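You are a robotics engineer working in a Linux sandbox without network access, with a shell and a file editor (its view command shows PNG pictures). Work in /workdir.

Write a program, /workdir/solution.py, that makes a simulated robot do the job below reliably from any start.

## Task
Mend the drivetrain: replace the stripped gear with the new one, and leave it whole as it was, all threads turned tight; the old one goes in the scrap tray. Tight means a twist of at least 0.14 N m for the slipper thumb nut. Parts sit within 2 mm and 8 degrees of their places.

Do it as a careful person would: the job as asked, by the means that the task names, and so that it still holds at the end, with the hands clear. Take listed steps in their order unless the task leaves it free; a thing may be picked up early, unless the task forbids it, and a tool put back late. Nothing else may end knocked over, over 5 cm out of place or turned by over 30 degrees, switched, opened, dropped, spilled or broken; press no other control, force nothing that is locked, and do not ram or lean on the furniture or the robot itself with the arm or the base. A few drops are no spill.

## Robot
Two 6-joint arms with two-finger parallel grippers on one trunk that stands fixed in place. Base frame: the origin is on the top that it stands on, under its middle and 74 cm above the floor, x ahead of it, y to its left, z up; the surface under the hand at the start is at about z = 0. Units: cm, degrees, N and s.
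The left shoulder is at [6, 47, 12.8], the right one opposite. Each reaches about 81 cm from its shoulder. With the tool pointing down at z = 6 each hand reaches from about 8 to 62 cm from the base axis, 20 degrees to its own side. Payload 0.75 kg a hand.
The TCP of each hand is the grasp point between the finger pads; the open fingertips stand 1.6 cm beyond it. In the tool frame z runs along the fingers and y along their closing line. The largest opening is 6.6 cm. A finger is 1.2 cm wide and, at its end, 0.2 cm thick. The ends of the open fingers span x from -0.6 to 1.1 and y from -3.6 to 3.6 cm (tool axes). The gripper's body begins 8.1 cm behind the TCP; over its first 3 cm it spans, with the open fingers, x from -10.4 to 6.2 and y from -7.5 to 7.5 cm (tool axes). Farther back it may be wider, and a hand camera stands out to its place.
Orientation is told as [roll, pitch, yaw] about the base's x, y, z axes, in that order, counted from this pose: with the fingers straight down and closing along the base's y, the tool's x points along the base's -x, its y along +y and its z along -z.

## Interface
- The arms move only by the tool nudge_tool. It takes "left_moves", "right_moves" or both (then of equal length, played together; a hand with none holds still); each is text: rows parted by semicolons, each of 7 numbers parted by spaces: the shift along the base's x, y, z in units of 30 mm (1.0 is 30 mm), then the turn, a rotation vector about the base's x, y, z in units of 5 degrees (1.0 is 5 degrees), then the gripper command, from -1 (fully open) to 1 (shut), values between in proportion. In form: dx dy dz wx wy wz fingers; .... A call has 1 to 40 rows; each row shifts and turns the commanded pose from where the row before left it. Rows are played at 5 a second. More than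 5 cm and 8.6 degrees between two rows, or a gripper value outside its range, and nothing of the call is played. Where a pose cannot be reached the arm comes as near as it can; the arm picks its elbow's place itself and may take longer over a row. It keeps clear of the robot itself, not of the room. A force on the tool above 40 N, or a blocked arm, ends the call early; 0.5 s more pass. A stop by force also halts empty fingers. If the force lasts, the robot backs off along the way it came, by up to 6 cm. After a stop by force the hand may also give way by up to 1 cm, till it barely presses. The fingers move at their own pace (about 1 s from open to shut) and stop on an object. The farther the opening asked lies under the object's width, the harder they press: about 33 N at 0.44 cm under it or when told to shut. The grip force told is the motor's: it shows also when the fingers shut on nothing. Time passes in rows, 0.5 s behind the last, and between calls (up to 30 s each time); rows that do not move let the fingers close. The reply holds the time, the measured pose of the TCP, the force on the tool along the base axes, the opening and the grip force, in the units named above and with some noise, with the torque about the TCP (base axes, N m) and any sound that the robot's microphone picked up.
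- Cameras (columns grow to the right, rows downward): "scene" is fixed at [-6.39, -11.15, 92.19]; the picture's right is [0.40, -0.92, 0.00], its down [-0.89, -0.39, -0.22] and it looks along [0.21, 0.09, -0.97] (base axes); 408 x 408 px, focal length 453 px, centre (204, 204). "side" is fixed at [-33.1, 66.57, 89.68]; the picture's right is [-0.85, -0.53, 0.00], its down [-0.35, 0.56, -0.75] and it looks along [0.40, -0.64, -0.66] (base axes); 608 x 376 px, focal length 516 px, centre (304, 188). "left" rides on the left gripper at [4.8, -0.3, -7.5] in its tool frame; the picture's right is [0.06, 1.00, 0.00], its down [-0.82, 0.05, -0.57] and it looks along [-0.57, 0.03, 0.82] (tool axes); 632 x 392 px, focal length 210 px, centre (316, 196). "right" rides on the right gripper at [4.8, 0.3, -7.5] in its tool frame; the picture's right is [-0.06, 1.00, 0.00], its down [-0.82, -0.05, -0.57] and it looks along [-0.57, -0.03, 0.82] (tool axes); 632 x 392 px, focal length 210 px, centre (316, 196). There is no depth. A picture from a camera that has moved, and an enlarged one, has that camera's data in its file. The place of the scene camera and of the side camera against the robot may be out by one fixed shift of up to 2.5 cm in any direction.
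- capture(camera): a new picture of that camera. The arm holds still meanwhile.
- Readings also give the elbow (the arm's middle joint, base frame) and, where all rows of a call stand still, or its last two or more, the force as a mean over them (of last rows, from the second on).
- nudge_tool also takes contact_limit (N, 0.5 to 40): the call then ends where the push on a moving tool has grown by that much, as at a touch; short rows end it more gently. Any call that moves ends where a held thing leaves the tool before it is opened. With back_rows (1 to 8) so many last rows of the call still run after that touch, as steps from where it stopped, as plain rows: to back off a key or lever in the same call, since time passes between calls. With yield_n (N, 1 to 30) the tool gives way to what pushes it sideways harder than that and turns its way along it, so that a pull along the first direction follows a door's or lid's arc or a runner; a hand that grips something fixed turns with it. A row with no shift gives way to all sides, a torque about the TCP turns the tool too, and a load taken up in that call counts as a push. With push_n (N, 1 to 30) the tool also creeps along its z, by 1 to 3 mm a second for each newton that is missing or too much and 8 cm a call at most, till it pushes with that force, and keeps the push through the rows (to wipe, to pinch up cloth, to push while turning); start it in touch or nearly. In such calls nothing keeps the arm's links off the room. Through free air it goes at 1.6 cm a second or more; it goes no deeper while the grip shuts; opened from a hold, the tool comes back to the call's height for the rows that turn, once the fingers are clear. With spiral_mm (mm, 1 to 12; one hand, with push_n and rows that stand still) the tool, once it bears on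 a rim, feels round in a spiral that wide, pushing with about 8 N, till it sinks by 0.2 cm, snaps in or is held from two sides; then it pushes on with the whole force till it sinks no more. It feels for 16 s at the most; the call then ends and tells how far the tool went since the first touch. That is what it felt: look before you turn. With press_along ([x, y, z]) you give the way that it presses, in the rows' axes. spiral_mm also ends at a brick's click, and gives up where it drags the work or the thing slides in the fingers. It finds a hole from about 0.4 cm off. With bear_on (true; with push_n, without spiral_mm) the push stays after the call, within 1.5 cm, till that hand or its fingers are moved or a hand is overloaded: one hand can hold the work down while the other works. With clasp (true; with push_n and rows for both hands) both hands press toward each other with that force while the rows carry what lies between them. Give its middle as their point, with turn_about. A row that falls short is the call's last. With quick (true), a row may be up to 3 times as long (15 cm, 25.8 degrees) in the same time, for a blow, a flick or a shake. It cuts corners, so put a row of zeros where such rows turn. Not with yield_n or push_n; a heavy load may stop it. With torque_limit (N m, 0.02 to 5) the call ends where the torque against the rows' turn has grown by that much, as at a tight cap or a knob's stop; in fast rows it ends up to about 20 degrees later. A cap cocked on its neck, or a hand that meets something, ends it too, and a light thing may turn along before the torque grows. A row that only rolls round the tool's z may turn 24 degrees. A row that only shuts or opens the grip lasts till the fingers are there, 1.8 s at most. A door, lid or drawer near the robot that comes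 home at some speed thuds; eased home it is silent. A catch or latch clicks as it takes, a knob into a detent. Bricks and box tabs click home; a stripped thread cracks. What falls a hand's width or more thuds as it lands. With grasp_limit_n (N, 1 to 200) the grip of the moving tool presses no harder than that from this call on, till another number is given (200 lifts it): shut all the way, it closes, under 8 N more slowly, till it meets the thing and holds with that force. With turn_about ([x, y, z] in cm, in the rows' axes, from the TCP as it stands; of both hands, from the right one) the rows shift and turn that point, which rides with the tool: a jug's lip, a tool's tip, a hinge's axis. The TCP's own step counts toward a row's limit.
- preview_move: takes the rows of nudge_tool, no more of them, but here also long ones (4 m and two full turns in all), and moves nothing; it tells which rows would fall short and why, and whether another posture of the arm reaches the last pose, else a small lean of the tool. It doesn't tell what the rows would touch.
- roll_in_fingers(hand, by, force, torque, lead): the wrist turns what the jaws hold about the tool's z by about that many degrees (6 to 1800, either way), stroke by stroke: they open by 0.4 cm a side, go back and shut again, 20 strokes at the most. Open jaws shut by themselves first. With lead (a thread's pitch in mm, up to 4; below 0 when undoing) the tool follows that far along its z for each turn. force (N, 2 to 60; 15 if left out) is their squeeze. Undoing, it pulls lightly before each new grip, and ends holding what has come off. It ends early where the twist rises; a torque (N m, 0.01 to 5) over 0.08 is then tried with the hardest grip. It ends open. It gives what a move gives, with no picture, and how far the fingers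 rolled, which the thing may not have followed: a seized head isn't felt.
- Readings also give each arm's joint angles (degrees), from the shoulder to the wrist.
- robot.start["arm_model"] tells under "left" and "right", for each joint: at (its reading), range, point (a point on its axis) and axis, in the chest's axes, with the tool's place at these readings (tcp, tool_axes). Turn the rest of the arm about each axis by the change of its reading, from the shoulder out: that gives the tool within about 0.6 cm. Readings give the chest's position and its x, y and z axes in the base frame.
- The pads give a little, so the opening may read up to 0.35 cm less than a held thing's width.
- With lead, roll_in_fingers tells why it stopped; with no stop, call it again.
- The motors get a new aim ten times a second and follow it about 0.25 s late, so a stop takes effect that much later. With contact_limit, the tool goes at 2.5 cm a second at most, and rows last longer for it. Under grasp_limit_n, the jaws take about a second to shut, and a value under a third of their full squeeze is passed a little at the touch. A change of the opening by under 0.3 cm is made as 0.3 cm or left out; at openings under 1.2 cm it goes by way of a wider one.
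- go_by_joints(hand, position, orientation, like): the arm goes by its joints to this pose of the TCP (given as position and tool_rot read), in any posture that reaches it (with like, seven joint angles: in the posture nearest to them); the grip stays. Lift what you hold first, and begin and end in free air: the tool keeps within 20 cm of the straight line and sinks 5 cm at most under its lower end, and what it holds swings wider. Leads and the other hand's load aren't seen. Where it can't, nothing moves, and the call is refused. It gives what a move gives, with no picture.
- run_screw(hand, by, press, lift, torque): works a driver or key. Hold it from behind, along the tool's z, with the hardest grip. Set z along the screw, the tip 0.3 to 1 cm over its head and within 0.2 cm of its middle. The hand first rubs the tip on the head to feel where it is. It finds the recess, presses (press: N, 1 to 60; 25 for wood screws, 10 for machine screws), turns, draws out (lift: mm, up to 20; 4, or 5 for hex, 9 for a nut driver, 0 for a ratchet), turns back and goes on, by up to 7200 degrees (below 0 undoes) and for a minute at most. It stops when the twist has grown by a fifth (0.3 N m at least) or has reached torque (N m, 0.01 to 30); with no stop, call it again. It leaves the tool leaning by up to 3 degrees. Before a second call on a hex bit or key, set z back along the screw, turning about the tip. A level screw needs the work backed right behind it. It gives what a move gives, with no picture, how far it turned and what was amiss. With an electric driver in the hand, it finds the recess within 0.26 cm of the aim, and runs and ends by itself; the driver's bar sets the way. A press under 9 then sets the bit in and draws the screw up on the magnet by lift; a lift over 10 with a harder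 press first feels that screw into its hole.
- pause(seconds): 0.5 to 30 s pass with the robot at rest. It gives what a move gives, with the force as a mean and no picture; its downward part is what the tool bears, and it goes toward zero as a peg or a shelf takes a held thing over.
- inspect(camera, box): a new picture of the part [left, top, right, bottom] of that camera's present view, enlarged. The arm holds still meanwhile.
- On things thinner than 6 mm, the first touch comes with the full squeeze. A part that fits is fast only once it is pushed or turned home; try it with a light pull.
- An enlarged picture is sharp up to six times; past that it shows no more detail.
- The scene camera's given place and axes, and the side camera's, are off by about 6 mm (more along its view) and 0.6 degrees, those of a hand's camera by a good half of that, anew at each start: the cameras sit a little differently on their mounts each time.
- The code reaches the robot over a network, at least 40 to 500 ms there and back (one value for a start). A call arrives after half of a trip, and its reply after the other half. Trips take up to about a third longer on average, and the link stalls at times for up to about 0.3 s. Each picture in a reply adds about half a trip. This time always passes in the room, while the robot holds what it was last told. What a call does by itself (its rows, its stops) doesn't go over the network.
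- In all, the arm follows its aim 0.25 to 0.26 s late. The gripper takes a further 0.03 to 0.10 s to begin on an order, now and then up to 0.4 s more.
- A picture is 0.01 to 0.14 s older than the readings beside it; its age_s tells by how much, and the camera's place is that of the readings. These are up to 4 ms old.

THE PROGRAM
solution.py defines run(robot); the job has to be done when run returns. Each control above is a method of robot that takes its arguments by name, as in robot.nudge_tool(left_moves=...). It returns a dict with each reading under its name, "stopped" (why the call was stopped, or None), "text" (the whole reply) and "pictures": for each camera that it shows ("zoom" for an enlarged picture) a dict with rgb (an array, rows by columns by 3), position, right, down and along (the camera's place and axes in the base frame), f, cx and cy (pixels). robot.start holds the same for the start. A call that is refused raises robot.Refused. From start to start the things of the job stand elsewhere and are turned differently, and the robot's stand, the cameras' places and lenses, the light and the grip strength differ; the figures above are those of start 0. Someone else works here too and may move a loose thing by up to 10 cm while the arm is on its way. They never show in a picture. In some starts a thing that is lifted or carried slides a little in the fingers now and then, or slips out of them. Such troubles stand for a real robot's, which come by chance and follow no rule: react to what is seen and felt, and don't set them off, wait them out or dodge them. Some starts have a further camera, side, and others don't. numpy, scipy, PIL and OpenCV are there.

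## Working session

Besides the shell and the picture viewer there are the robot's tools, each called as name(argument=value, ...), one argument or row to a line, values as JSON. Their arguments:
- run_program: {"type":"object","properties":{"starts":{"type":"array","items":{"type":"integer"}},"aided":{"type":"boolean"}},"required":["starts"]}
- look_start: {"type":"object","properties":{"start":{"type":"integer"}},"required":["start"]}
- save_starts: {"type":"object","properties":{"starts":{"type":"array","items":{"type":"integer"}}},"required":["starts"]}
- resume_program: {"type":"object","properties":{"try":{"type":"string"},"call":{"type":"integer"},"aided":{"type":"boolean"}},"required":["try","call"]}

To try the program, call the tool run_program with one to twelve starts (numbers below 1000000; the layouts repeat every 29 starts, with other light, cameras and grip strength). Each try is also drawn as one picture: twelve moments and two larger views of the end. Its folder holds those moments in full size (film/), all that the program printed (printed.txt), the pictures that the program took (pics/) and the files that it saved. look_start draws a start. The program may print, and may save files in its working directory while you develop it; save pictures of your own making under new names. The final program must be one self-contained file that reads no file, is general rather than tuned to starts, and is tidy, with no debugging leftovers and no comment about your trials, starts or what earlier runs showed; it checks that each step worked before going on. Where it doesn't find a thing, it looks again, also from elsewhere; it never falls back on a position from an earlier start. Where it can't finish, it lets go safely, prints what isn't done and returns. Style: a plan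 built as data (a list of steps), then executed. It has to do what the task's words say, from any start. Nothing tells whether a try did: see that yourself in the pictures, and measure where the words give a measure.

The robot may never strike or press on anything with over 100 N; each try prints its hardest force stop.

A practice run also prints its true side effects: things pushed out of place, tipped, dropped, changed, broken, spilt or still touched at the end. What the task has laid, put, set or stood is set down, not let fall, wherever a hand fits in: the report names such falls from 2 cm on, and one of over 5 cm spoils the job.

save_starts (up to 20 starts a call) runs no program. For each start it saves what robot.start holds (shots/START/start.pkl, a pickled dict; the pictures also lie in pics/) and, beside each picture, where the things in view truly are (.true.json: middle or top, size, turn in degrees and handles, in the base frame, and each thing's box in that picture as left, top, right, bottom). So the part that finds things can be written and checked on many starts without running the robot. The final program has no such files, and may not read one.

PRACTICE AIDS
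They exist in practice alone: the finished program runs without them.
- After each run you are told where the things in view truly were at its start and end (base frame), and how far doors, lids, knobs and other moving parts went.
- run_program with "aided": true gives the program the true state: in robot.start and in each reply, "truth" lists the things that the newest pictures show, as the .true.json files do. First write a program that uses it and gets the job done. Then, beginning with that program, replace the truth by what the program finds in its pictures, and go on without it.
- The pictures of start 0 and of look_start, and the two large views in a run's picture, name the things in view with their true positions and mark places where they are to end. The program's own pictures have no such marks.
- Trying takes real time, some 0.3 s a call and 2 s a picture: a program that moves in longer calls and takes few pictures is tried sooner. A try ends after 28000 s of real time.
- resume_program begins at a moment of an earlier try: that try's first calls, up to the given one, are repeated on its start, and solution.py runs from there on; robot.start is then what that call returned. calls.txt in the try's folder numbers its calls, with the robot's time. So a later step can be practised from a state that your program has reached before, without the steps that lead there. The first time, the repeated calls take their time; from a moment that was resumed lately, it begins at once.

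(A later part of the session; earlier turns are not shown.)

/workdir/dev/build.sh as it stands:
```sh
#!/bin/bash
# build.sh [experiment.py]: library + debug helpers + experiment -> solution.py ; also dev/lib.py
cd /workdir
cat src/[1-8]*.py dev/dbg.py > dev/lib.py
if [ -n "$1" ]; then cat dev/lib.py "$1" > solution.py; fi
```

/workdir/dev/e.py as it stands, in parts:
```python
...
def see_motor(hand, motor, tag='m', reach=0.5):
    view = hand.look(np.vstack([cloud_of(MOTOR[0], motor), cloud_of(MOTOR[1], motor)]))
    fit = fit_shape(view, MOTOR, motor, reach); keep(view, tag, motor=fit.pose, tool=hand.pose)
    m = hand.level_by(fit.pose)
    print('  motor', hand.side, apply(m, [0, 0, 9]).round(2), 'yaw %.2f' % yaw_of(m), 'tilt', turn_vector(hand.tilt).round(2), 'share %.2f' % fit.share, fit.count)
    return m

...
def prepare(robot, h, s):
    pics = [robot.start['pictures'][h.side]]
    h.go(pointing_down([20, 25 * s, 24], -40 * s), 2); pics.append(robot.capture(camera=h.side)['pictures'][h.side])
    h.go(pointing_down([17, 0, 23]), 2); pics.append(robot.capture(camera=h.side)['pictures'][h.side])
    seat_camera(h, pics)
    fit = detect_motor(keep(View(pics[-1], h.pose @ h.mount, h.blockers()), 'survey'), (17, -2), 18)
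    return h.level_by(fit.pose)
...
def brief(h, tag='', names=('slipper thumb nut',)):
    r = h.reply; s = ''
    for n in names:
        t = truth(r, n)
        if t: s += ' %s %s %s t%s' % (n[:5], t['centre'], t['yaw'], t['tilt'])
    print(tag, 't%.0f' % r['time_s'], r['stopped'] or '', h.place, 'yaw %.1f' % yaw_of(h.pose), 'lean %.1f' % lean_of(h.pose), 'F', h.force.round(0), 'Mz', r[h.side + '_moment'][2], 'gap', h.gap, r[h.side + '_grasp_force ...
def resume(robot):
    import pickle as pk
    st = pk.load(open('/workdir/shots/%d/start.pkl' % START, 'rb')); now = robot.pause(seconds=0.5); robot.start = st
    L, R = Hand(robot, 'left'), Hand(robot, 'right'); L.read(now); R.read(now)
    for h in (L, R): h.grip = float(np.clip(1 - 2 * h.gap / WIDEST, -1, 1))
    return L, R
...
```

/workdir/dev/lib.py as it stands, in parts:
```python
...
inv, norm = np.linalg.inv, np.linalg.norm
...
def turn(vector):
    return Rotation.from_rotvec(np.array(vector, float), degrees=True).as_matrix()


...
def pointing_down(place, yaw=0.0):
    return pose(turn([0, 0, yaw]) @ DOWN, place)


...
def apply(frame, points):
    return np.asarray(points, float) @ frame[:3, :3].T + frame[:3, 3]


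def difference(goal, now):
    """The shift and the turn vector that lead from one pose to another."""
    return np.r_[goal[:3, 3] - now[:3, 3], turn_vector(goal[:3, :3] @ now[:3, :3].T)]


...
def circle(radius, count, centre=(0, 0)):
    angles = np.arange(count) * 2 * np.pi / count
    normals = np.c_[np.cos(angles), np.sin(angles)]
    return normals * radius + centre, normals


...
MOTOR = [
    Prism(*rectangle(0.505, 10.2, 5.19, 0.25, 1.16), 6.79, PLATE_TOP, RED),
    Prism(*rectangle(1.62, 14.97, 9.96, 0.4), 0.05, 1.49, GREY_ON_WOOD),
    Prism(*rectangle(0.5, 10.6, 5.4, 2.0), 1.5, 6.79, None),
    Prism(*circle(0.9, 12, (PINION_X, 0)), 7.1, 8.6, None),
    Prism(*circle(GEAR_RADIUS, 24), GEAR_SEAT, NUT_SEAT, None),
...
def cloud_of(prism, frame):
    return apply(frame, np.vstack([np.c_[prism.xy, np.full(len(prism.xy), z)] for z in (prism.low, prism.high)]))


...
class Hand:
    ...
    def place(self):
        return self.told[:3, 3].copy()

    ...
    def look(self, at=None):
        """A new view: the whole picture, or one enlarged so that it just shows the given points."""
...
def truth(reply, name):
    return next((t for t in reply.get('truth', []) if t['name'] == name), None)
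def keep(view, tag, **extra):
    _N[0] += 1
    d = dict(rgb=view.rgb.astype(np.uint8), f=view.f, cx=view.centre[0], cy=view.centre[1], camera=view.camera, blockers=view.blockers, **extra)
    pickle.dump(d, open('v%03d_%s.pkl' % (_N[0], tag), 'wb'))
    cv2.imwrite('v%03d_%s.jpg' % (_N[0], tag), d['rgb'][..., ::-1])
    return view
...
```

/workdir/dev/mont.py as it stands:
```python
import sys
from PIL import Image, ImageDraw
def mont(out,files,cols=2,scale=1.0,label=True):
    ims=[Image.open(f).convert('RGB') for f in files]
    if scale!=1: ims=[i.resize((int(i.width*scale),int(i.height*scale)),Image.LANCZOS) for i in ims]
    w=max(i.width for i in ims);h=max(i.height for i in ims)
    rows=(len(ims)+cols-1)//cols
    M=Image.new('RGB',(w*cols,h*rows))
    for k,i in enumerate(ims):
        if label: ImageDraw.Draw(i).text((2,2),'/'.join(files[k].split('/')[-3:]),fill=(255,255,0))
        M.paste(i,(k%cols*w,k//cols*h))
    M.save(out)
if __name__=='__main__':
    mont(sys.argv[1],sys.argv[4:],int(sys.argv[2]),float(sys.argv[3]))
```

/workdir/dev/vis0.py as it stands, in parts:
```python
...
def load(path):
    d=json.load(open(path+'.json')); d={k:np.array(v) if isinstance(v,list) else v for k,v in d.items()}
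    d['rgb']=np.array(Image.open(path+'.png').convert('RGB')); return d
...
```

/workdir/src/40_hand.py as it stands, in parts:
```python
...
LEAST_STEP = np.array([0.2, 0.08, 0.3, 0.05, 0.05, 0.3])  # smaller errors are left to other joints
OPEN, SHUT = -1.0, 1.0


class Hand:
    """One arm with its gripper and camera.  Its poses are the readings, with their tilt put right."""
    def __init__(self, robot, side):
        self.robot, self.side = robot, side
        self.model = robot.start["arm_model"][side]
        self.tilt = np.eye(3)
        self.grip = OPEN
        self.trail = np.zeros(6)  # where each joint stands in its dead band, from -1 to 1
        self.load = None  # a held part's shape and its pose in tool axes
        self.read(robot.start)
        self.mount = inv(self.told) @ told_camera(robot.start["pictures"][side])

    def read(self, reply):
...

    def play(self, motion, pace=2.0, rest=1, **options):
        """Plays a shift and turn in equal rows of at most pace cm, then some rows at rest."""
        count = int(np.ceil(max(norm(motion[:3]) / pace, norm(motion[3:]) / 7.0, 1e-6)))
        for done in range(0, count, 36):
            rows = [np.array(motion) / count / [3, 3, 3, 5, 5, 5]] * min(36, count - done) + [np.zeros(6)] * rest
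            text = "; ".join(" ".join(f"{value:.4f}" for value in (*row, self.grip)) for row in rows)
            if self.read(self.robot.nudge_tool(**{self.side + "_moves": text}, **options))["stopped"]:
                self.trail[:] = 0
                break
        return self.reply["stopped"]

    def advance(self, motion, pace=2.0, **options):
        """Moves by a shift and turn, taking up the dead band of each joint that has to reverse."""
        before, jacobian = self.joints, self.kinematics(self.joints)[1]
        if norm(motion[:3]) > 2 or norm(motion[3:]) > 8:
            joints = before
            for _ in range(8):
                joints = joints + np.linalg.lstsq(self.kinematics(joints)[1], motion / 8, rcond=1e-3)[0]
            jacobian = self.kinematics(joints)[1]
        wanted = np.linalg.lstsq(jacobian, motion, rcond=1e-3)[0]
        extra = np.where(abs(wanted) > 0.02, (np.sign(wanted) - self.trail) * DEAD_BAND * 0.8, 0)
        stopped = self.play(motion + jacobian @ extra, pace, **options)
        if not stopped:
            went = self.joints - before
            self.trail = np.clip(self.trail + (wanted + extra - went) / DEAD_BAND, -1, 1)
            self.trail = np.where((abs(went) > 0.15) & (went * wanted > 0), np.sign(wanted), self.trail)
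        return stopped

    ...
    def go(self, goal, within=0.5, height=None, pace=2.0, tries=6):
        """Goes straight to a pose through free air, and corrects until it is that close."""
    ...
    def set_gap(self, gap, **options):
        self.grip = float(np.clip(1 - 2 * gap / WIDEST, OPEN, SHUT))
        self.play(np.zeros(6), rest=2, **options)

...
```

```bash
cd /workdir; cat shots/0/pics/000_scene.true.json 2>/dev/null | head -120; ls shots/0 shots/0/*; cat dev/e.py | tail -60
```

```text
{"time_s": 0.0, "things": [{"name": "motor unit", "centre": [19.8, -2.2, 4.5], "size": [15.0, 10.0, 9.0], "yaw": -69.0, "tilt": 0, "foot_top_z": [0.0, 9.1], "box": [174, 143, 248, 194]}, {"name": "new gear", "centre": [18.2, 19.0, 1.9], "size": [5.0, 5.0, 1.0], "yaw": -96.0, "tilt": 0, "foot_top_z": [1.4, 2.4], "box": [103, 122, 128, 147]}, {"name": "slipper thumb nut", "centre": [19.3, -0.7, 9.2], "size": [2.2, 2.2, 1.4], "yaw": -69.0, "tilt": 0, "foot_top_z": [8.5, 9.9], "box": [198, 148, 209, 161]}, {"name": "stripped gear", "centre": [19.3, -0.7, 8.0], "size": [5.0, 5.0, 1.0], "yaw": -69.0, "tilt": 0, "foot_top_z": [7.5, 8.5], "box": [191, 144, 217, 170]}, {"name": "scrap", "top": [16.3, -24.1, 0.4], "size": [12.4, 11.4], "yaw": -67.0}, {"name": "leaflet", "centre": [43.0, 0.1, 13.3], "size": [42.0, 19.3, 26.5], "yaw": -78.0, "tilt": 0, "foot_top_z": [0.0, 26.5], "box": [141, 0, 384, 131]}, {"name": "spares board", "centre": [15.7, 19.2, 1.0], "size": [15.0, 17.0, 1.9], "yaw": -96.0, "tilt": 0, "foot_top_z": [0.0, 1.9], "box": [59, 99, 162, 198]}, {"name": "scrap tray", "centre": [16.3, -24.1, 1.4], "size": [13.0, 12.0, 2.8], "yaw": -67.0, "tilt": 0, "foot_top_z": [0.0, 2.8], "box": [271, 194, 340, 256]}, {"name": "orange phase lead", "centre": [40.4, -45.9, 1.0], "corners":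 [[34.6, -44.0, 0.9], [34.7, -47.1, 0.9], [47.4, -48.1, 1.3], [47.4, -43.7, 1.3]], "top_z": 1.3}, {"name": "orange bullet plug", "centre": [49.6, -43.7, 1.3], "size": [1.2, 1.2, 4.7], "yaw": -90.0, "tilt": 90, "foot_top_z": [0.7, 1.9]}, {"name": "second lead board", "centre": [42.8, -45.9, 0.4], "size": [11.0, 23.0, 0.7], "yaw": -90.0, "tilt": 0, "foot_top_z": [0.0, 0.7], "box": [403, 178, 408, 195]}, {"name": "orange bullet plug", "centre": [49.6, -48.1, 1.3], "size": [1.2, 1.2, 4.7], "yaw": -90.0, "tilt": 90, "foot_top_z": [0.7, 1.9]}, {"name": "blue phase lead", "centre": [40.4, 41.7, 1.0], "corners": [[34.8, 43.4, 0.9], [35.3, 39.8, 0.9], [47.4, 39.5, 1.3], [47.4, 43.9, 1.3]], "top_z": 1.3, "box": [51, 0, 89, 37]}, {"name": "blue bullet plug", "centre": [49.5, 39.5, 1.3], "size": [1.2, 1.2, 4.7], "yaw": -90.0, "tilt": 90, "foot_top_z": [0.7, 1.9]}, {"name": "blue bullet plug", "centre": [49.5, 43.9, 1.3], "size": [1.2, 1.2, 4.7], "yaw": -90.0, "tilt": 90, "foot_top_z": [0.7, 1.9]}, {"name": "first lead board", "centre": [42.8, 46.2, 0.4], "size": [18.0, 23.0, 0.7], "yaw": -90.0, "tilt": 0, "foot_top_z": [0.0, 0.7], "box": [0, 0, 102, 56]}]}shots/0/start.pkl

shots/0:
pics
start.pkl

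shots/0/pics:
000_left.json
000_left.png
000_left.true.json
000_right.json
000_right.png
000_right.true.json
000_scene.json
000_scene.png
000_scene.true.json
000_side.json
000_side.png
000_side.true.json
    rgb = np.max([p['rgb'] for p in pics], 0)
    fit = fit_fingertips(View(dict(pics[0], rgb=rgb), hand.mount))
    print(hand.side, 'fingers', fit.pose[:3, 3].round(2), fit.share)
    hand.mount = inv(fit.pose) @ hand.mount
def see_motor(hand, motor, tag='m', reach=0.5):
    view = hand.look(np.vstack([cloud_of(MOTOR[0], motor), cloud_of(MOTOR[1], motor)]))
    fit = fit_shape(view, MOTOR, motor, reach); keep(view, tag, motor=fit.pose, tool=hand.pose)
    m = hand.level_by(fit.pose)
    print('  motor', hand.side, apply(m, [0, 0, 9]).round(2), 'yaw %.2f' % yaw_of(m), 'tilt', turn_vector(hand.tilt).round(2), 'share %.2f' % fit.share, fit.count)
    return m

def tell(r, h):
    print('  >>', r['stopped'], '|', ' / '.join(l for l in r['text'].split('\n') if not l.startswith(('left' if h.side == 'right' else 'right', 'chest', h.side + '_elbow'))).replace(h.side + '_', ''))
    for n in ('motor unit', 'slipper thumb nut', 'stripped gear', 'new gear'):
        t = truth(r, n)
        if t: print('     ', n, t['centre'], t['yaw'], t['tilt'], end=';')
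    print()
def prepare(robot, h, s):
    pics = [robot.start['pictures'][h.side]]
    h.go(pointing_down([20, 25 * s, 24], -40 * s), 2); pics.append(robot.capture(camera=h.side)['pictures'][h.side])
    h.go(pointing_down([17, 0, 23]), 2); pics.append(robot.capture(camera=h.side)['pictures'][h.side])
    seat_camera(h, pics)
    fit = detect_motor(keep(View(pics[-1], h.pose @ h.mount, h.blockers()), 'survey'), (17, -2), 18)
    return h.level_by(fit.pose)
def roll(h, angle, step=20, **options):
    axis = h.told[:3, 2] * np.sign(h.told[2, 2])
    n = int(np.ceil(abs(angle) / step))
    rows = [np.r_[0, 0, 0, axis * angle / n / 5]] * n + [np.zeros(6)] * 2
    h.read(h.robot.nudge_tool(**{h.side + '_moves': '; '.join(' '.join('%.4f' % v for v in (*row, h.grip)) for row in rows)}, **options))
def brief(h, tag='', names=('slipper thumb nut',)):
    r = h.reply; s = ''
    for n in names:
        t = truth(r, n)
        if t: s += ' %s %s %s t%s' % (n[:5], t['centre'], t['yaw'], t['tilt'])
    print(tag, 't%.0f' % r['time_s'], r['stopped'] or '', h.place, 'yaw %.1f' % yaw_of(h.pose), 'lean %.1f' % lean_of(h.pose), 'F', h.force.round(0), 'Mz', r[h.side + '_moment'][2], 'gap', h.gap, r[h.side + '_grasp_force'], s, r.get('sound', ''))
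def resume(robot):
    import pickle as pk
    st = pk.load(open('/workdir/shots/%d/start.pkl' % START, 'rb')); now = robot.pause(seconds=0.5); robot.start = st
    L, R = Hand(robot, 'left'), Hand(robot, 'right'); L.read(now); R.read(now)
    for h in (L, R): h.grip = float(np.clip(1 - 2 * h.gap / WIDEST, -1, 1))
    return L, R
def run(robot):
    L, h = Hand(robot, 'left'), Hand(robot, 'right')
    def raw(rows, **k):
        r = h.read(robot.nudge_tool(right_moves='; '.join(' '.join('%.4f' % v for v in (*(np.array(q) / [3, 3, 3, 5, 5, 5]), h.grip)) for q in rows), **k)); return r
    def p(tag): print(tag, 't%.1f' % h.reply['time_s'], h.reply['stopped'] or '', h.place, h.reply['right_tool_rot'], (-turn_vector(levelling(h.told @ pose(DOWN)))[:2]).round(2), h.force.round(1), h.joints)
    Z = np.zeros(6)
    raw([[-1.2, 0.9, -.3, 0, 0, 0]] * 12 + [Z] * 2); p('arrive')
    for i in range(4): raw([Z] * 3); p('zero')
    for i in range(5): raw([[0.001, 0, 0, 0, 0, 0], Z, Z]); p('tiny')
    for i in range(3): h.read(robot.pause(seconds=2)); p('pause')
    for a in (18, -18): raw([[0, 0, 0, 0, 0, a]] * 10 + [Z] * 2); p('roll')
    for tgt in ([22, -12, 18], [22, -12, 16], [22.2, -12, 16], [22.2, -12.2, 16]):
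        h.read(robot.go_by_joints(hand='right', position=tgt, orientation=[0, 0, 0])); p('gbj %s' % tgt)
    raw([[.6, -.4, -1, 0, 0, 0]] * 11 + [Z] * 2); p('down')
    h.grip = 1; raw([Z] * 2)
    r = raw([[0, 0, -.15, 0, 0, 0]] * 35, contact_limit=5); p('touch'); print(r['text'].split('\n')[-1])
    raw([Z] * 3); p('zero')
    raw([[0, 0, 1, 0, 0, 0]] * 15 + [Z] * 2); p('up')
    for a in (18, -18): raw([[0, 0, 0, 0, 0, a]] * 10 + [Z] * 2); p('roll')
```

View /workdir/start0/pics/000_scene.png

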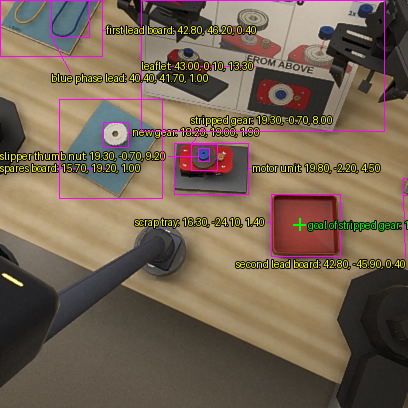

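```bash
cd /workdir; python3 - <<'E'
import re
s=open('src/40_hand.py').read()
s=s.replace("""        self.grip = OPEN
""","""        self.grip = OPEN
        self.axis = np.array([0.0, 0.0, 1.0])  # the commanded pose's roll axis, pointing up
""")
old=s[s.index("    def play(self"):s.index("    def advance(self")]
new='''    def send(self, rows, **options):
        """Plays rows of a shift (cm) and a turn (degrees); gives the reason if they were stopped."""
        text = "; ".join(" ".join(f"{value:.5f}" for value in (*(row / ROW_UNITS), self.grip)) for row in rows)
        return self.read(self.robot.nudge_tool(**{self.side + "_moves": text}, **options))["stopped"]

    def play(self, motion, pace=2.0, rest=1, **options):
        """Plays a shift and turn in equal rows of at most pace cm, then some rows at rest."""
        count = int(np.ceil(max(norm(motion[:3]) / pace, norm(motion[3:]) / 7.0, 1e-6)))
        for done in range(0, count, 36):
            before, part = self.told, np.array(motion) / count * min(36, count - done)
            stopped = self.send([np.array(motion) / count] * min(36, count - done) + [np.zeros(6)] * rest, **options)
            if stopped:
                weighted = part * [1, 1, 1, 0.1, 0.1, 0.1]
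                part *= np.clip(difference(self.told, before) @ weighted / max(part @ weighted, 1e-9), 0, 1)
                self.trail[:] = 0
            self.axis = turn(part[3:]) @ self.axis
            if stopped:
                break
        return stopped

    def roll(self, angle, step=20.0, **options):
        """Turns the last joint alone, counter-clockwise as seen from above."""
        count = int(np.ceil(abs(angle) / step))
        self.trail[5] = -np.sign(angle)
        return self.send([np.r_[0, 0, 0, self.axis * angle / count]] * count + [np.zeros(6)], **options)

'''
s=s.replace(old,new)
s=s.replace("OPEN, SHUT = -1.0, 1.0\n","OPEN, SHUT = -1.0, 1.0\nROW_UNITS = np.array([3.0, 3.0, 3.0, 5.0, 5.0, 5.0])\n")
open('src/40_hand.py','w').write(s)
c=open('dev/common.py').read()
c=c[:c.index("def roll(h")]+c[c.index("def brief("):]
open('dev/common.py','w').write(c)
E
cat dev/common.py - > dev/e.py <<'E'
def run(robot):
    h = Hand(robot, 'right')
    motor = prepare(robot, h, -1)
    h.set_gap(3.4)
    h.go(pointing_down(apply(motor, [0, 0, 14]), -90), 0.5)
    motor = see_motor(h, motor)
    h.go(pointing_down(apply(motor, [0, 0, 12.2]), -90), 0.15)
    motor = see_motor(h, motor)
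    h.go(pointing_down(apply(motor, [0, 0, 10.5]), -90), 0.1)
    motor = see_motor(h, motor); brief(h, 'at')
    for k in range(9):
        print('off', apply(inv(h.pose), apply(motor, [0, 0, 9.5])).round(2))
        h.set_gap(0, grasp_limit_n=20); brief(h, 'shut')
        h.roll(220); brief(h, 'rolled', ('slipper thumb nut', 'motor unit'))
        h.set_gap(3.4)
        h.roll(-220); brief(h, 'back')
        motor = see_motor(h, motor)
    print('AXIS', h.axis.tolist(), 'TILT', h.tilt.tolist(), 'MOUNT', h.mount.tolist(), 'MOTOR', motor.tolist())
E
dev/build.sh dev/e.py
```

```text
(no output)
```

run_program(
  starts=[0],
  aided=true,
)

```text
start 0: the program ran to its end; ended at 103 s after 56 calls; force stops 0; side effects: sp worn is still touched; picture: runs/012_start0/film.png
truly, at the start (base frame, cm): motor unit middle [19.8, -2.2, 4.5], turned -69.0 degrees; new gear middle [18.2, 19.0, 1.9], turned -96.0 degrees; slipper thumb nut middle [19.3, -0.7, 9.2], turned -69.0 degrees; stripped gear middle [19.3, -0.7, 8.0], turned -69.0 degrees; scrap top [16.3, -24.1, 0.4], turned -67.0 degrees; leaflet middle [43.0, 0.1, 13.3], turned -78.0 degrees; spares board middle [15.7, 19.2, 1.0], turned -96.0 degrees; scrap tray middle [16.3, -24.1, 1.4], turned -67.0 degrees; orange phase lead middle [40.4, -45.9, 1.0]; orange bullet plug middle [49.6, -43.7, 1.3], turned -90.0 degrees; second lead board middle [42.8, -45.9, 0.4], turned -90.0 degrees; orange bullet plug middle [49.6, -48.1, 1.3], turned -90.0 degrees; blue phase lead middle [40.4, 41.7, 1.0]; blue bullet plug middle [49.5, 39.5, 1.3], turned -90.0 degrees; blue bullet plug middle [49.5, 43.9, 1.3], turned -90.0 degrees; first lead board middle [42.8, 46.2, 0.4], turned -90.0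 degrees
truly, at the end (base frame, cm): motor unit middle [19.8, -2.2, 4.5], turned -69.0 degrees; new gear middle [18.2, 19.0, 1.9], turned -96.0 degrees; slipper thumb nut middle [19.3, -0.7, 9.6], turned 106.0 degrees; stripped gear middle [19.3, -0.7, 8.0], turned -76.0 degrees; scrap top [16.3, -24.1, 0.4], turned -67.0 degrees; leaflet middle [43.0, 0.1, 13.3], turned -78.0 degrees; spares board middle [15.7, 19.2, 1.0], turned -96.0 degrees; scrap tray middle [16.3, -24.1, 1.4], turned -67.0 degrees; blue phase lead middle [40.4, 41.7, 1.0]; blue bullet plug middle [49.5, 39.5, 1.3], turned -90.0 degrees; blue bullet plug middle [49.5, 43.9, 1.3], turned -90.0 degrees; first lead board middle [42.8, 46.2, 0.4], turned -90.0 degrees; yellow phase lead middle [40.3, 50.7, 1.0]
.4 0.1  slipp [19.3, -0.7, 9.5] -178.0 t0 
  motor right [18.52 -0.28  9.12] yaw -69.38 tilt [-2.55 -2.16  0.01] share 0.99 138
off [0.02 0.21 0.65]
shut t76  [18.52 -0.38 10.3 ] yaw -89.3 lean 0.3 F [-0. -2.  2.] Mz 0.0 gap 2.11 18.0  slipp [19.3, -0.7, 9.5] 179.0 t0 
rolled t79  [18.5  -0.24 10.34] yaw 130.5 lean 0.5 F [2. 2. 3.] Mz -0.02 gap 2.11 18.0  slipp [19.3, -0.7, 9.5] 39.0 t0 motor [19.8, -2.2, 4.5] -69.0 t0 
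back t83  [18.42 -0.37 10.29] yaw -89.5 lean 0.3 F [-0. -2.  2.] Mz -0.01 gap 3.4 0.0  slipp [19.3, -0.7, 9.5] 39.0 t0 
  motor right [18.52 -0.29  9.15] yaw -69.41 tilt [-2.55 -2.13  0.01] share 0.99 137
off [0.08 0.1  0.64]
shut t85  [18.52 -0.42 10.3 ] yaw -89.6 lean 0.4 F [-0. -2.  3.] Mz 0.0 gap 2.08 18.7  slipp [19.3, -0.7, 9.5] 34.0 t0 
rolled t88  [18.56 -0.32 10.34] yaw 129.9 lean 0.4 F [-1. -4. -0.] Mz -0.06 gap 1.95 18.9  slipp [19.3, -0.7, 9.6] -116.0 t0 motor [19.8, -2.2, 4.5] -69.0 t0 
back t93  [18.42 -0.49 10.29] yaw -88.9 lean 0.4 F [-2. -6.  1.] Mz 0.07 gap 3.37 0.1  slipp [19.3, -0.7, 9.6] -116.0 t0 
  motor right [18.52 -0.29  9.14] yaw -69.32 tilt [-2.54 -2.23  0.01] share 0.99 137
off [0.2  0.1  0.64]
shut t95  [18.52 -0.49 10.3 ] yaw -89.7 lean 0.5 F [-1. -6.  2.] Mz 0.05 gap 1.98 18.8  slipp [19.3, -0.7, 9.6] -116.0 t0 
rolled t98  [18.41 -0.17 10.34] yaw 130.3 lean 0.7 F [-2. -7. -0.] Mz -0.02 gap 1.98 18.6  slipp [19.3, -0.7, 9.6] 106.0 t0 motor [19.8, -2.2, 4.5] -69.0 t0 
back t102  [18.38 -0.47 10.29] yaw -89.3 lean 0.5 F [-2. -8. -0.] Mz 0.04 gap 3.37 0.0  slipp [19.3, -0.7, 9.6] 106.0 t0 
  motor right [18.51 -0.32  9.14] yaw -69.39 tilt [-2.56 -2.15  0.01] share 0.98 138
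AXIS [0.03462094688878533, -0.05742850562925355, 0.9977491452152262] TILT [[0.9992950924126348, 0.000665768433185759, -0.03753498411371672], [0.001014753698192238, 0.9989983585460676, 0.044735331642829015], [0.03752717088931163, -0.044741886132071654, 0.9982934814323834]] MOUNT [[-0.060945701393936715, -0.8180988070097684, -0.571839106262239, 4.729718086101056], [0.9981390982076642, -0.04880987141951316, -0.036550473063989314, 0.05112270552934084], [0.0019905051599830525, -0.5730025640616327, 0.819551157322106, -6.955548839517894], [0.0, 0.0, 0.0, 1.0]] MOTOR [[0.3519623858368643, 0.9360141446345914, -9.380257009145061e-20, 18.51318783079827], [-0.9360141446345902, 0.3519623858368644, -2.4422427806806763e-20, -0.3166556854891973], [4.1396934318206547e-17, -1.0604497642179003e-17, 1.0000000000000009, 0.13830963158551043], [0.0, 0.0, 0.0, 1.0]]
```

```bash
cd /workdir; head -40 runs/012_start0/printed.txt | cut -c1-220; tail -5 runs/012_start0/calls.txt | cut -c1-200; ls runs/012_start0
```

```text
right fingers [ 0.1   0.29 -0.57] 1.0
  motor right [18.5  -0.33  9.13] yaw -69.01 tilt [-2.61 -2.21  0.01] share 1.00 201
  motor right [18.5  -0.32  9.16] yaw -69.24 tilt [-2.56 -2.16  0.01] share 1.00 179
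  motor right [18.52 -0.3   9.15] yaw -69.34 tilt [-2.56 -2.18  0.01] share 1.00 143
at t15  [18.5  -0.29 10.71] yaw -89.8 lean 0.5 F [2. 4. 5.] Mz -0.06 gap 3.4 0.0  slipp [19.3, -0.7, 9.2] -69.0 t0 
off [-0.02  0.02  1.06]
shut t17  [18.51 -0.31 10.57] yaw -89.5 lean 0.4 F [ 0. -0.  4.] Mz 0.04 gap 1.95 19.0  slipp [19.3, -0.7, 9.2] -69.0 t0 
rolled t20  [18.51 -0.29 10.61] yaw 130.2 lean 0.6 F [ 0. -0.  5.] Mz -0.03 gap 1.95 19.0  slipp [19.3, -0.7, 9.2] 151.0 t0 motor [19.8, -2.2, 4.5] -69.0 t0 
back t24  [18.42 -0.42 10.29] yaw -89.2 lean 0.4 F [-1. -7.  0.] Mz 0.03 gap 3.37 0.1  slipp [19.3, -0.7, 9.2] 151.0 t0 
  motor right [18.52 -0.29  9.14] yaw -69.36 tilt [-2.56 -2.23  0.01] share 0.99 138
off [0.13 0.1  0.65]
shut t27  [18.51 -0.42 10.3 ] yaw -89.4 lean 0.5 F [-0. -1.  2.] Mz 0.01 gap 2.05 19.6  slipp [19.3, -0.7, 9.2] 151.0 t0 
rolled t30  [18.47 -0.23 10.32] yaw 130.3 lean 0.4 F [-3. -6. -0.] Mz -0.1 gap 1.98 17.1  slipp [19.3, -0.7, 9.3] 15.0 t0 motor [19.8, -2.2, 4.5] -69.0 t0 
back t34  [18.45 -0.38 10.31] yaw -89.4 lean 0.4 F [1. 5. 3.] Mz 0.03 gap 3.37 0.0  slipp [19.3, -0.7, 9.3] 15.0 t0 
  motor right [18.53 -0.3   9.17] yaw -69.41 tilt [-2.54 -2.14  0.01] share 0.99 137
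off [0.08 0.07 0.64]
shut t36  [18.52 -0.39 10.3 ] yaw -89.5 lean 0.4 F [ 0. -1.  2.] Mz -0.03 gap 2.05 18.2  slipp [19.3, -0.7, 9.3] 15.0 t0 
rolled t40  [18.51 -0.27 10.33] yaw 130.2 lean 0.4 F [1. 3. 2.] Mz -0.01 gap 1.98 19.2  slipp [19.3, -0.7, 9.3] -120.0 t0 motor [19.8, -2.2, 4.5] -69.0 t0 
back t44  [18.36 -0.34 10.29] yaw -89.4 lean 0.4 F [-1. -0.  2.] Mz -0.03 gap 3.37 0.1  slipp [19.3, -0.7, 9.3] -120.0 t0 
  motor right [18.52 -0.29  9.14] yaw -69.41 tilt [-2.48 -2.19  0.01] share 0.99 139
off [0.05 0.16 0.65]
shut t47  [18.53 -0.4  10.3 ] yaw -89.5 lean 0.5 F [-0. -2.  2.] Mz 0.04 gap 2.05 18.2  slipp [19.3, -0.7, 9.3] -120.0 t0 
rolled t50  [18.46 -0.23 10.34] yaw 130.3 lean 0.5 F [1. 3. 3.] Mz -0.06 gap 2.01 17.7  slipp [19.3, -0.7, 9.4] 102.0 t0 motor [19.8, -2.2, 4.5] -69.0 t0 
back t54  [18.32 -0.4  10.3 ] yaw -89.2 lean 0.3 F [ -3. -10.  -1.] Mz 0.0 gap 3.43 0.0  slipp [19.3, -0.7, 9.4] 102.0 t0 
  motor right [18.54 -0.3   9.16] yaw -69.33 tilt [-2.5  -2.15  0.01] share 0.99 137
off [0.09 0.22 0.64]
shut t56  [18.52 -0.45 10.3 ] yaw -89.5 lean 0.3 F [-1. -4.  2.] Mz 0.04 gap 2.08 19.5  slipp [19.3, -0.7, 9.4] 102.0 t0 
rolled t60  [18.43 -0.2  10.31] yaw 130.2 lean 0.6 F [ 0. -1.  0.] Mz -0.05 gap 2.05 18.6  slipp [19.3, -0.7, 9.4] -37.0 t0 motor [19.8, -2.2, 4.5] -69.0 t0 
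back t64  [18.36 -0.45 10.3 ] yaw -89.3 lean 0.3 F [-2. -7.  1.] Mz 0.02 gap 3.37 0.1  slipp [19.3, -0.7, 9.4] -37.0 t0 
  motor right [18.53 -0.3   9.16] yaw -69.36 tilt [-2.57 -2.23  0.01] share 0.98 134
off [0.15 0.17 0.64]
shut t66  [18.5  -0.48 10.26] yaw -89.4 lean 0.5 F [-1. -3.  3.] Mz 0.03 gap 2.08 19.2  slipp [19.3, -0.7, 9.4] -38.0 t0 
rolled t69  [18.41 -0.16 10.35] yaw 130.4 lean 0.6 F [-0. -2.  0.] Mz -0.06 gap 2.08 18.8  slipp [19.3, -0.7, 9.5] -178.0 t0 motor [19.8, -2.2, 4.5] -69.0 t0 
back t74  [18.31 -0.3  10.27] yaw -89.2 lean 0.3 F [-0. -2.  2.] Mz 0.02 gap 3.4 0.1  slipp [19.3, -0.7, 9.5] -178.0 t0 
  motor right [18.52 -0.28  9.12] yaw -69.38 tilt [-2.55 -2.16  0.01] share 0.99 138
off [0.02 0.21 0.65]
shut t76  [18.52 -0.38 10.3 ] yaw -89.3 lean 0.3 F [-0. -2.  2.] Mz 0.0 gap 2.11 18.0  slipp [19.3, -0.7, 9.5] 179.0 t0 
rolled t79  [18.5  -0.24 10.34] yaw 130.5 lean 0.5 F [2. 2. 3.] Mz -0.02 gap 2.11 18.0  slipp [19.3, -0.7, 9.5] 39.0 t0 motor [19.8, -2.2, 4.5] -69.0 t0 
back t83  [18.42 -0.37 10.29] yaw -89.5 lean 0.3 F [-0. -2.  2.] Mz -0.01 gap 3.4 0.0  slipp [19.3, -0.7, 9.5] 39.0 t0 
  motor right [18.52 -0.29  9.15] yaw -69.41 tilt [-2.55 -2.13  0.01] share 0.99 137
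52 95.0 s nudge_tool
53 98.0 s nudge_tool
54 99.5 s nudge_tool
55 102.5 s nudge_tool
56 102.7 s inspect
calls.txt
film
film.png
pics
printed.txt
solution.py
v001_survey.jpg
v001_survey.pkl
v002_m.jpg
v002_m.pkl
v003_m.jpg
v003_m.pkl
v004_m.jpg
v004_m.pkl
v005_m.jpg
v005_m.pkl
v006_m.jpg
v006_m.pkl
v007_m.jpg
v007_m.pkl
v008_m.jpg
v008_m.pkl
v009_m.jpg
v009_m.pkl
v010_m.jpg
v010_m.pkl
v011_m.jpg
v011_m.pkl
v012_m.jpg
v012_m.pkl
v013_m.jpg
v013_m.pkl
```

```bash
cd /workdir; cat >> dev/common.py <<'E'

def restore(h, path):
    import pickle as pk
    d = pk.load(open(path, 'rb'))
    for k in ('axis', 'tilt', 'mount', 'grip', 'trail'): setattr(h, k, d[h.side][k])
    return d
def store(name, *hands, **extra):
    import pickle as pk
    pk.dump(dict({h.side: {k: getattr(h, k) for k in ('axis', 'tilt', 'mount', 'grip', 'trail')} for h in hands}, **extra), open(name + '.state', 'wb'))
E
cat dev/common.py - > dev/e.py <<'E'
START = 0
def run(robot):
    L, h = resume(robot)
    h.axis = np.array([0.03462094688878533, -0.05742850562925355, 0.9977491452152262])
    h.tilt = np.array([[0.9992950924126348, 0.000665768433185759, -0.03753498411371672], [0.001014753698192238, 0.9989983585460676, 0.044735331642829015], [0.03752717088931163, -0.044741886132071654, 0.9982934814323834]])
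    h.mount = np.array([[-0.060945701393936715, -0.8180988070097684, -0.571839106262239, 4.729718086101056], [0.9981390982076642, -0.04880987141951316, -0.036550473063989314, 0.05112270552934084], [0.0019905051599830525, -0.5730025640616327, 0.819551157322106, -6.955548839517894], [0.0, 0.0, 0.0, 1.0]])
    motor = np.array([[0.3519623858368643, 0.9360141446345914, 0, 18.51318783079827], [-0.9360141446345902, 0.3519623858368644, 0, -0.3166556854891973], [0, 0, 1.0, 0.13830963158551043], [0.0, 0.0, 0.0, 1.0]])
    h.go(pointing_down(apply(motor, [0, 0, 10.7]), -90), 0.1)
    for k in range(8):
        print('off', apply(inv(h.pose), apply(motor, [0, 0, 9.5])).round(2))
        h.set_gap(0, grasp_limit_n=20); brief(h, 'shut')
        h.roll(180); brief(h, 'rolled', ('slipper thumb nut', 'motor unit'))
        z = h.place[2]
        for i in range(3):
            h.play(np.array([0, 0, 0.5, 0, 0, 0]), 0.25, 3); brief(h, ' pull', ('slipper thumb nut', 'motor unit'))
        keep(h.look(cloud_of(MOTOR[0], motor)), 'pull', motor=motor, tool=h.pose)
        if truth(h.reply, 'slipper thumb nut')['centre'][2] > 10.05 and truth(h.reply, 'motor unit')['centre'][2] < 4.6: break
        h.play(np.array([0, 0, -1.5, 0, 0, 0]), 0.5, 2); brief(h, ' down', ('slipper thumb nut', 'motor unit'))
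        h.set_gap(3.4)
        h.roll(-180); brief(h, 'back')
    store('end', h, motor=motor)
E
dev/build.sh dev/e.py
```

```text
(no output)
```

resume_program(
  try="012_start0",
  call=56,
  aided=true,
)

```text
start 0: the program ran to its end; ended at 130 s after 17 calls; force stops 0; side effects: sp nut is still touched; picture: runs/013_start0/film.png
truly, at the start (base frame, cm): motor unit middle [19.8, -2.2, 4.5], turned -69.0 degrees; new gear middle [18.2, 19.0, 1.9], turned -96.0 degrees; slipper thumb nut middle [19.3, -0.7, 9.2], turned -69.0 degrees; stripped gear middle [19.3, -0.7, 8.0], turned -69.0 degrees; scrap top [16.3, -24.1, 0.4], turned -67.0 degrees; leaflet middle [43.0, 0.1, 13.3], turned -78.0 degrees; spares board middle [15.7, 19.2, 1.0], turned -96.0 degrees; scrap tray middle [16.3, -24.1, 1.4], turned -67.0 degrees; orange phase lead middle [40.4, -45.9, 1.0]; orange bullet plug middle [49.6, -43.7, 1.3], turned -90.0 degrees; second lead board middle [42.8, -45.9, 0.4], turned -90.0 degrees; orange bullet plug middle [49.6, -48.1, 1.3], turned -90.0 degrees; blue phase lead middle [40.4, 41.7, 1.0]; blue bullet plug middle [49.5, 39.5, 1.3], turned -90.0 degrees; blue bullet plug middle [49.5, 43.9, 1.3], turned -90.0 degrees; first lead board middle [42.8, 46.2, 0.4], turned -90.0 degrees
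truly, at the end (base frame, cm): motor unit middle [19.6, -2.4, 4.5], turned -67.0 degrees; new gear middle [18.2, 19.0, 1.9], turned -96.0 degrees; slipper thumb nut middle [19.3, -0.5, 10.8], turned 111.0 degrees; stripped gear middle [19.0, -1.0, 8.0], turned -74.0 degrees; scrap top [16.3, -24.1, 0.4], turned -67.0 degrees; leaflet middle [43.0, 0.1, 13.3], turned -78.0 degrees; spares board middle [15.7, 19.2, 1.0], turned -96.0 degrees; scrap tray middle [16.3, -24.1, 1.4], turned -67.0 degrees; blue phase lead middle [40.4, 41.7, 1.0]; blue bullet plug middle [49.5, 39.5, 1.3], turned -90.0 degrees; blue bullet plug middle [49.5, 43.9, 1.3], turned -90.0 degrees; first lead board middle [42.8, 46.2, 0.4], turned -90.0 degrees; yellow phase lead middle [40.3, 50.7, 1.0]
off [ 0.   -0.01  1.17]
shut t107  [18.55 -0.31 10.87] yaw -90.5 lean 0.3 F [ -3. -11.  -1.] Mz -0.03 gap 1.98 18.6  slipp [19.3, -0.7, 9.6] 107.0 t0 
rolled t110  [18.55 -0.28 10.9 ] yaw 89.2 lean 0.8 F [-2. -5.  2.] Mz -0.01 gap 1.98 18.6  slipp [19.3, -0.7, 9.7] -72.0 t0 motor [19.8, -2.2, 4.5] -69.0 t0 
 pull t111  [18.55 -0.29 10.9 ] yaw 89.3 lean 0.8 F [ -4. -12.  -8.] Mz -0.11 gap 1.98 18.6  slipp [19.3, -0.7, 9.7] -71.0 t0 motor [19.8, -2.2, 4.5] -69.0 t0 
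 pull t113  [18.48 -0.38 10.91] yaw 89.4 lean 1.1 F [ -5. -12. -14.] Mz -0.07 gap 1.98 18.4  slipp [19.2, -0.8, 9.7] -71.0 t0 motor [19.8, -2.3, 4.5] -69.0 t0 
 pull t114  [18.33 -0.53 10.93] yaw 89.6 lean 1.8 F [ -5. -14. -17.] Mz -0.04 gap 1.98 18.5  slipp [19.0, -1.0, 9.7] -70.0 t0 motor [19.6, -2.4, 4.5] -67.0 t0 
 down t116  [18.34 -0.52 10.92] yaw 89.5 lean 1.4 F [ 0.  3. 10.] Mz -0.01 gap 1.98 18.6  slipp [19.0, -1.0, 9.7] -70.0 t0 motor [19.6, -2.4, 4.5] -67.0 t0 
back t120  [18.67 -0.23 10.82] yaw -90.6 lean 0.3 F [-2. -8. -1.] Mz 0.01 gap 3.37 0.0  slipp [19.0, -1.0, 9.7] -70.0 t0 
off [-0.09 -0.15  1.18]
shut t122  [18.31 -0.14 10.84] yaw -90.3 lean 0.4 F [-2. -5.  0.] Mz -0.06 gap 1.95 19.6  slipp [19.0, -1.0, 9.7] -71.0 t0 
rolled t125  [18.32 -0.71 10.79] yaw 89.4 lean 1.5 F [ -6. -16.   2.] Mz 0.03 gap 1.95 19.3  slipp [19.1, -0.9, 9.7] 111.0 t1 motor [19.6, -2.4, 4.5] -67.0 t0 
 pull t126  [18.32 -0.71 10.81] yaw 89.5 lean 1.6 F [ -6. -18.  -5.] Mz 0.02 gap 1.95 19.2  slipp [19.1, -0.9, 9.7] 111.0 t1 motor [19.6, -2.4, 4.5] -67.0 t0 
 pull t128  [18.47 -0.37 11.38] yaw 89.4 lean 1.1 F [ -3. -10.  -4.] Mz -0.05 gap 1.95 19.1  slipp [19.2, -0.6, 10.3] 111.0 t1 motor [19.6, -2.4, 4.5] -67.0 t0 
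 pull t130  [18.5  -0.28 11.88] yaw 89.5 lean 1.2 F [-3. -7. -4.] Mz -0.02 gap 1.95 18.9  slipp [19.2, -0.5, 10.8] 111.0 t1 motor [19.6, -2.4, 4.5] -67.0 t0
```

```bash
cd /workdir; python3 dev/mont.py dev/m.png 2 1.0 runs/013_start0/v00*.jpg runs/012_start0/v013_m.jpg runs/012_start0/v002_m.jpg; ls runs/013_start0; tail -3 runs/013_start0/calls.txt
```

```text
calls.txt
end.state
film
film.png
pics
printed.txt
solution.py
v001_pull.jpg
v001_pull.pkl
v002_pull.jpg
v002_pull.pkl
71 128.2 s nudge_tool
72 129.8 s nudge_tool
73 129.9 s inspect
```

View /workdir/dev/m.png

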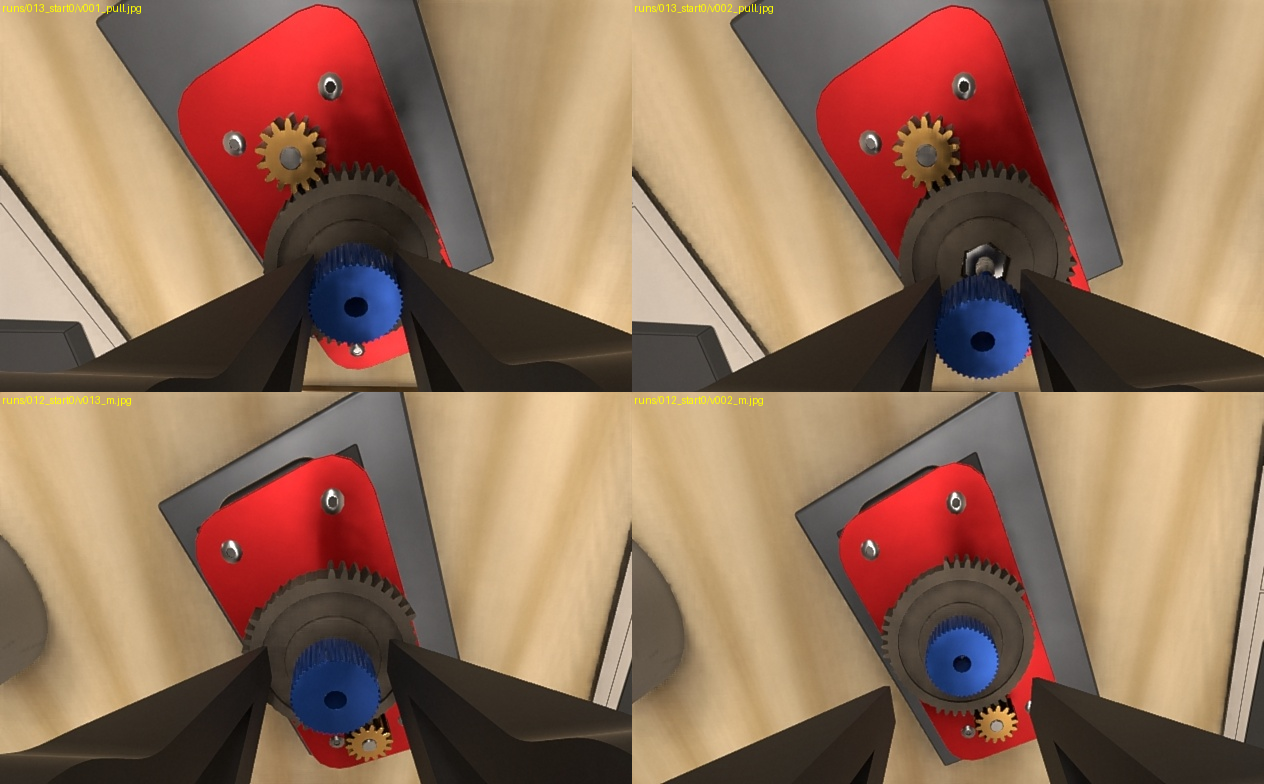

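```bash
cd /workdir; cat > dev/lay.py <<'E'
import json,glob,numpy as np,cv2
ims=[]
def things(s):
    d={}
    for f in glob.glob('/workdir/shots/%d/pics/*.true.json'%s):
        for t in json.load(open(f))['things']: d[t['name']]=t
    return d
if __name__=='__main__':
  for s in range(29):
    im=np.full((220,330,3),255,np.uint8); k=3.6
    P=lambda x,y:(int(165-y*k),int(200-x*k))
    for n,t in things(s).items():
        if 'size' not in t or 'centre' not in t: continue
        a=np.radians(t['yaw']);R=np.array([[np.cos(a),-np.sin(a)],[np.sin(a),np.cos(a)]])
        c=np.array([[1,1],[-1,1],[-1,-1],[1,-1]])*np.array(t['size'][:2])/2@R.T+t['centre'][:2]
        col={'motor unit':(0,0,0),'scrap tray':(0,0,255),'spares board':(200,150,0),'leaflet':(0,160,0)}.get(n,(150,150,150))
        cv2.polylines(im,[np.array([P(*p) for p in c])],True,col,1)
    cv2.circle(im,P(0,0),int(5*k),(0,0,0),1); cv2.circle(im,P(6,-47),int(9*k),(0,0,0),1); cv2.circle(im,P(6,47),int(9*k),(0,0,0),1)
    cv2.putText(im,str(s),(3,15),0,0.5,(0,0,0)); im[-1]=0; im[:,-1]=0
    ims.append(im)
  ims.append(ims[0]*0)
  cv2.imwrite('/workdir/dev/m.png',np.vstack([np.hstack(ims[i:i+5]) for i in range(0,30,5)]))
E
python3 dev/lay.py
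```

```text
(no output)
```

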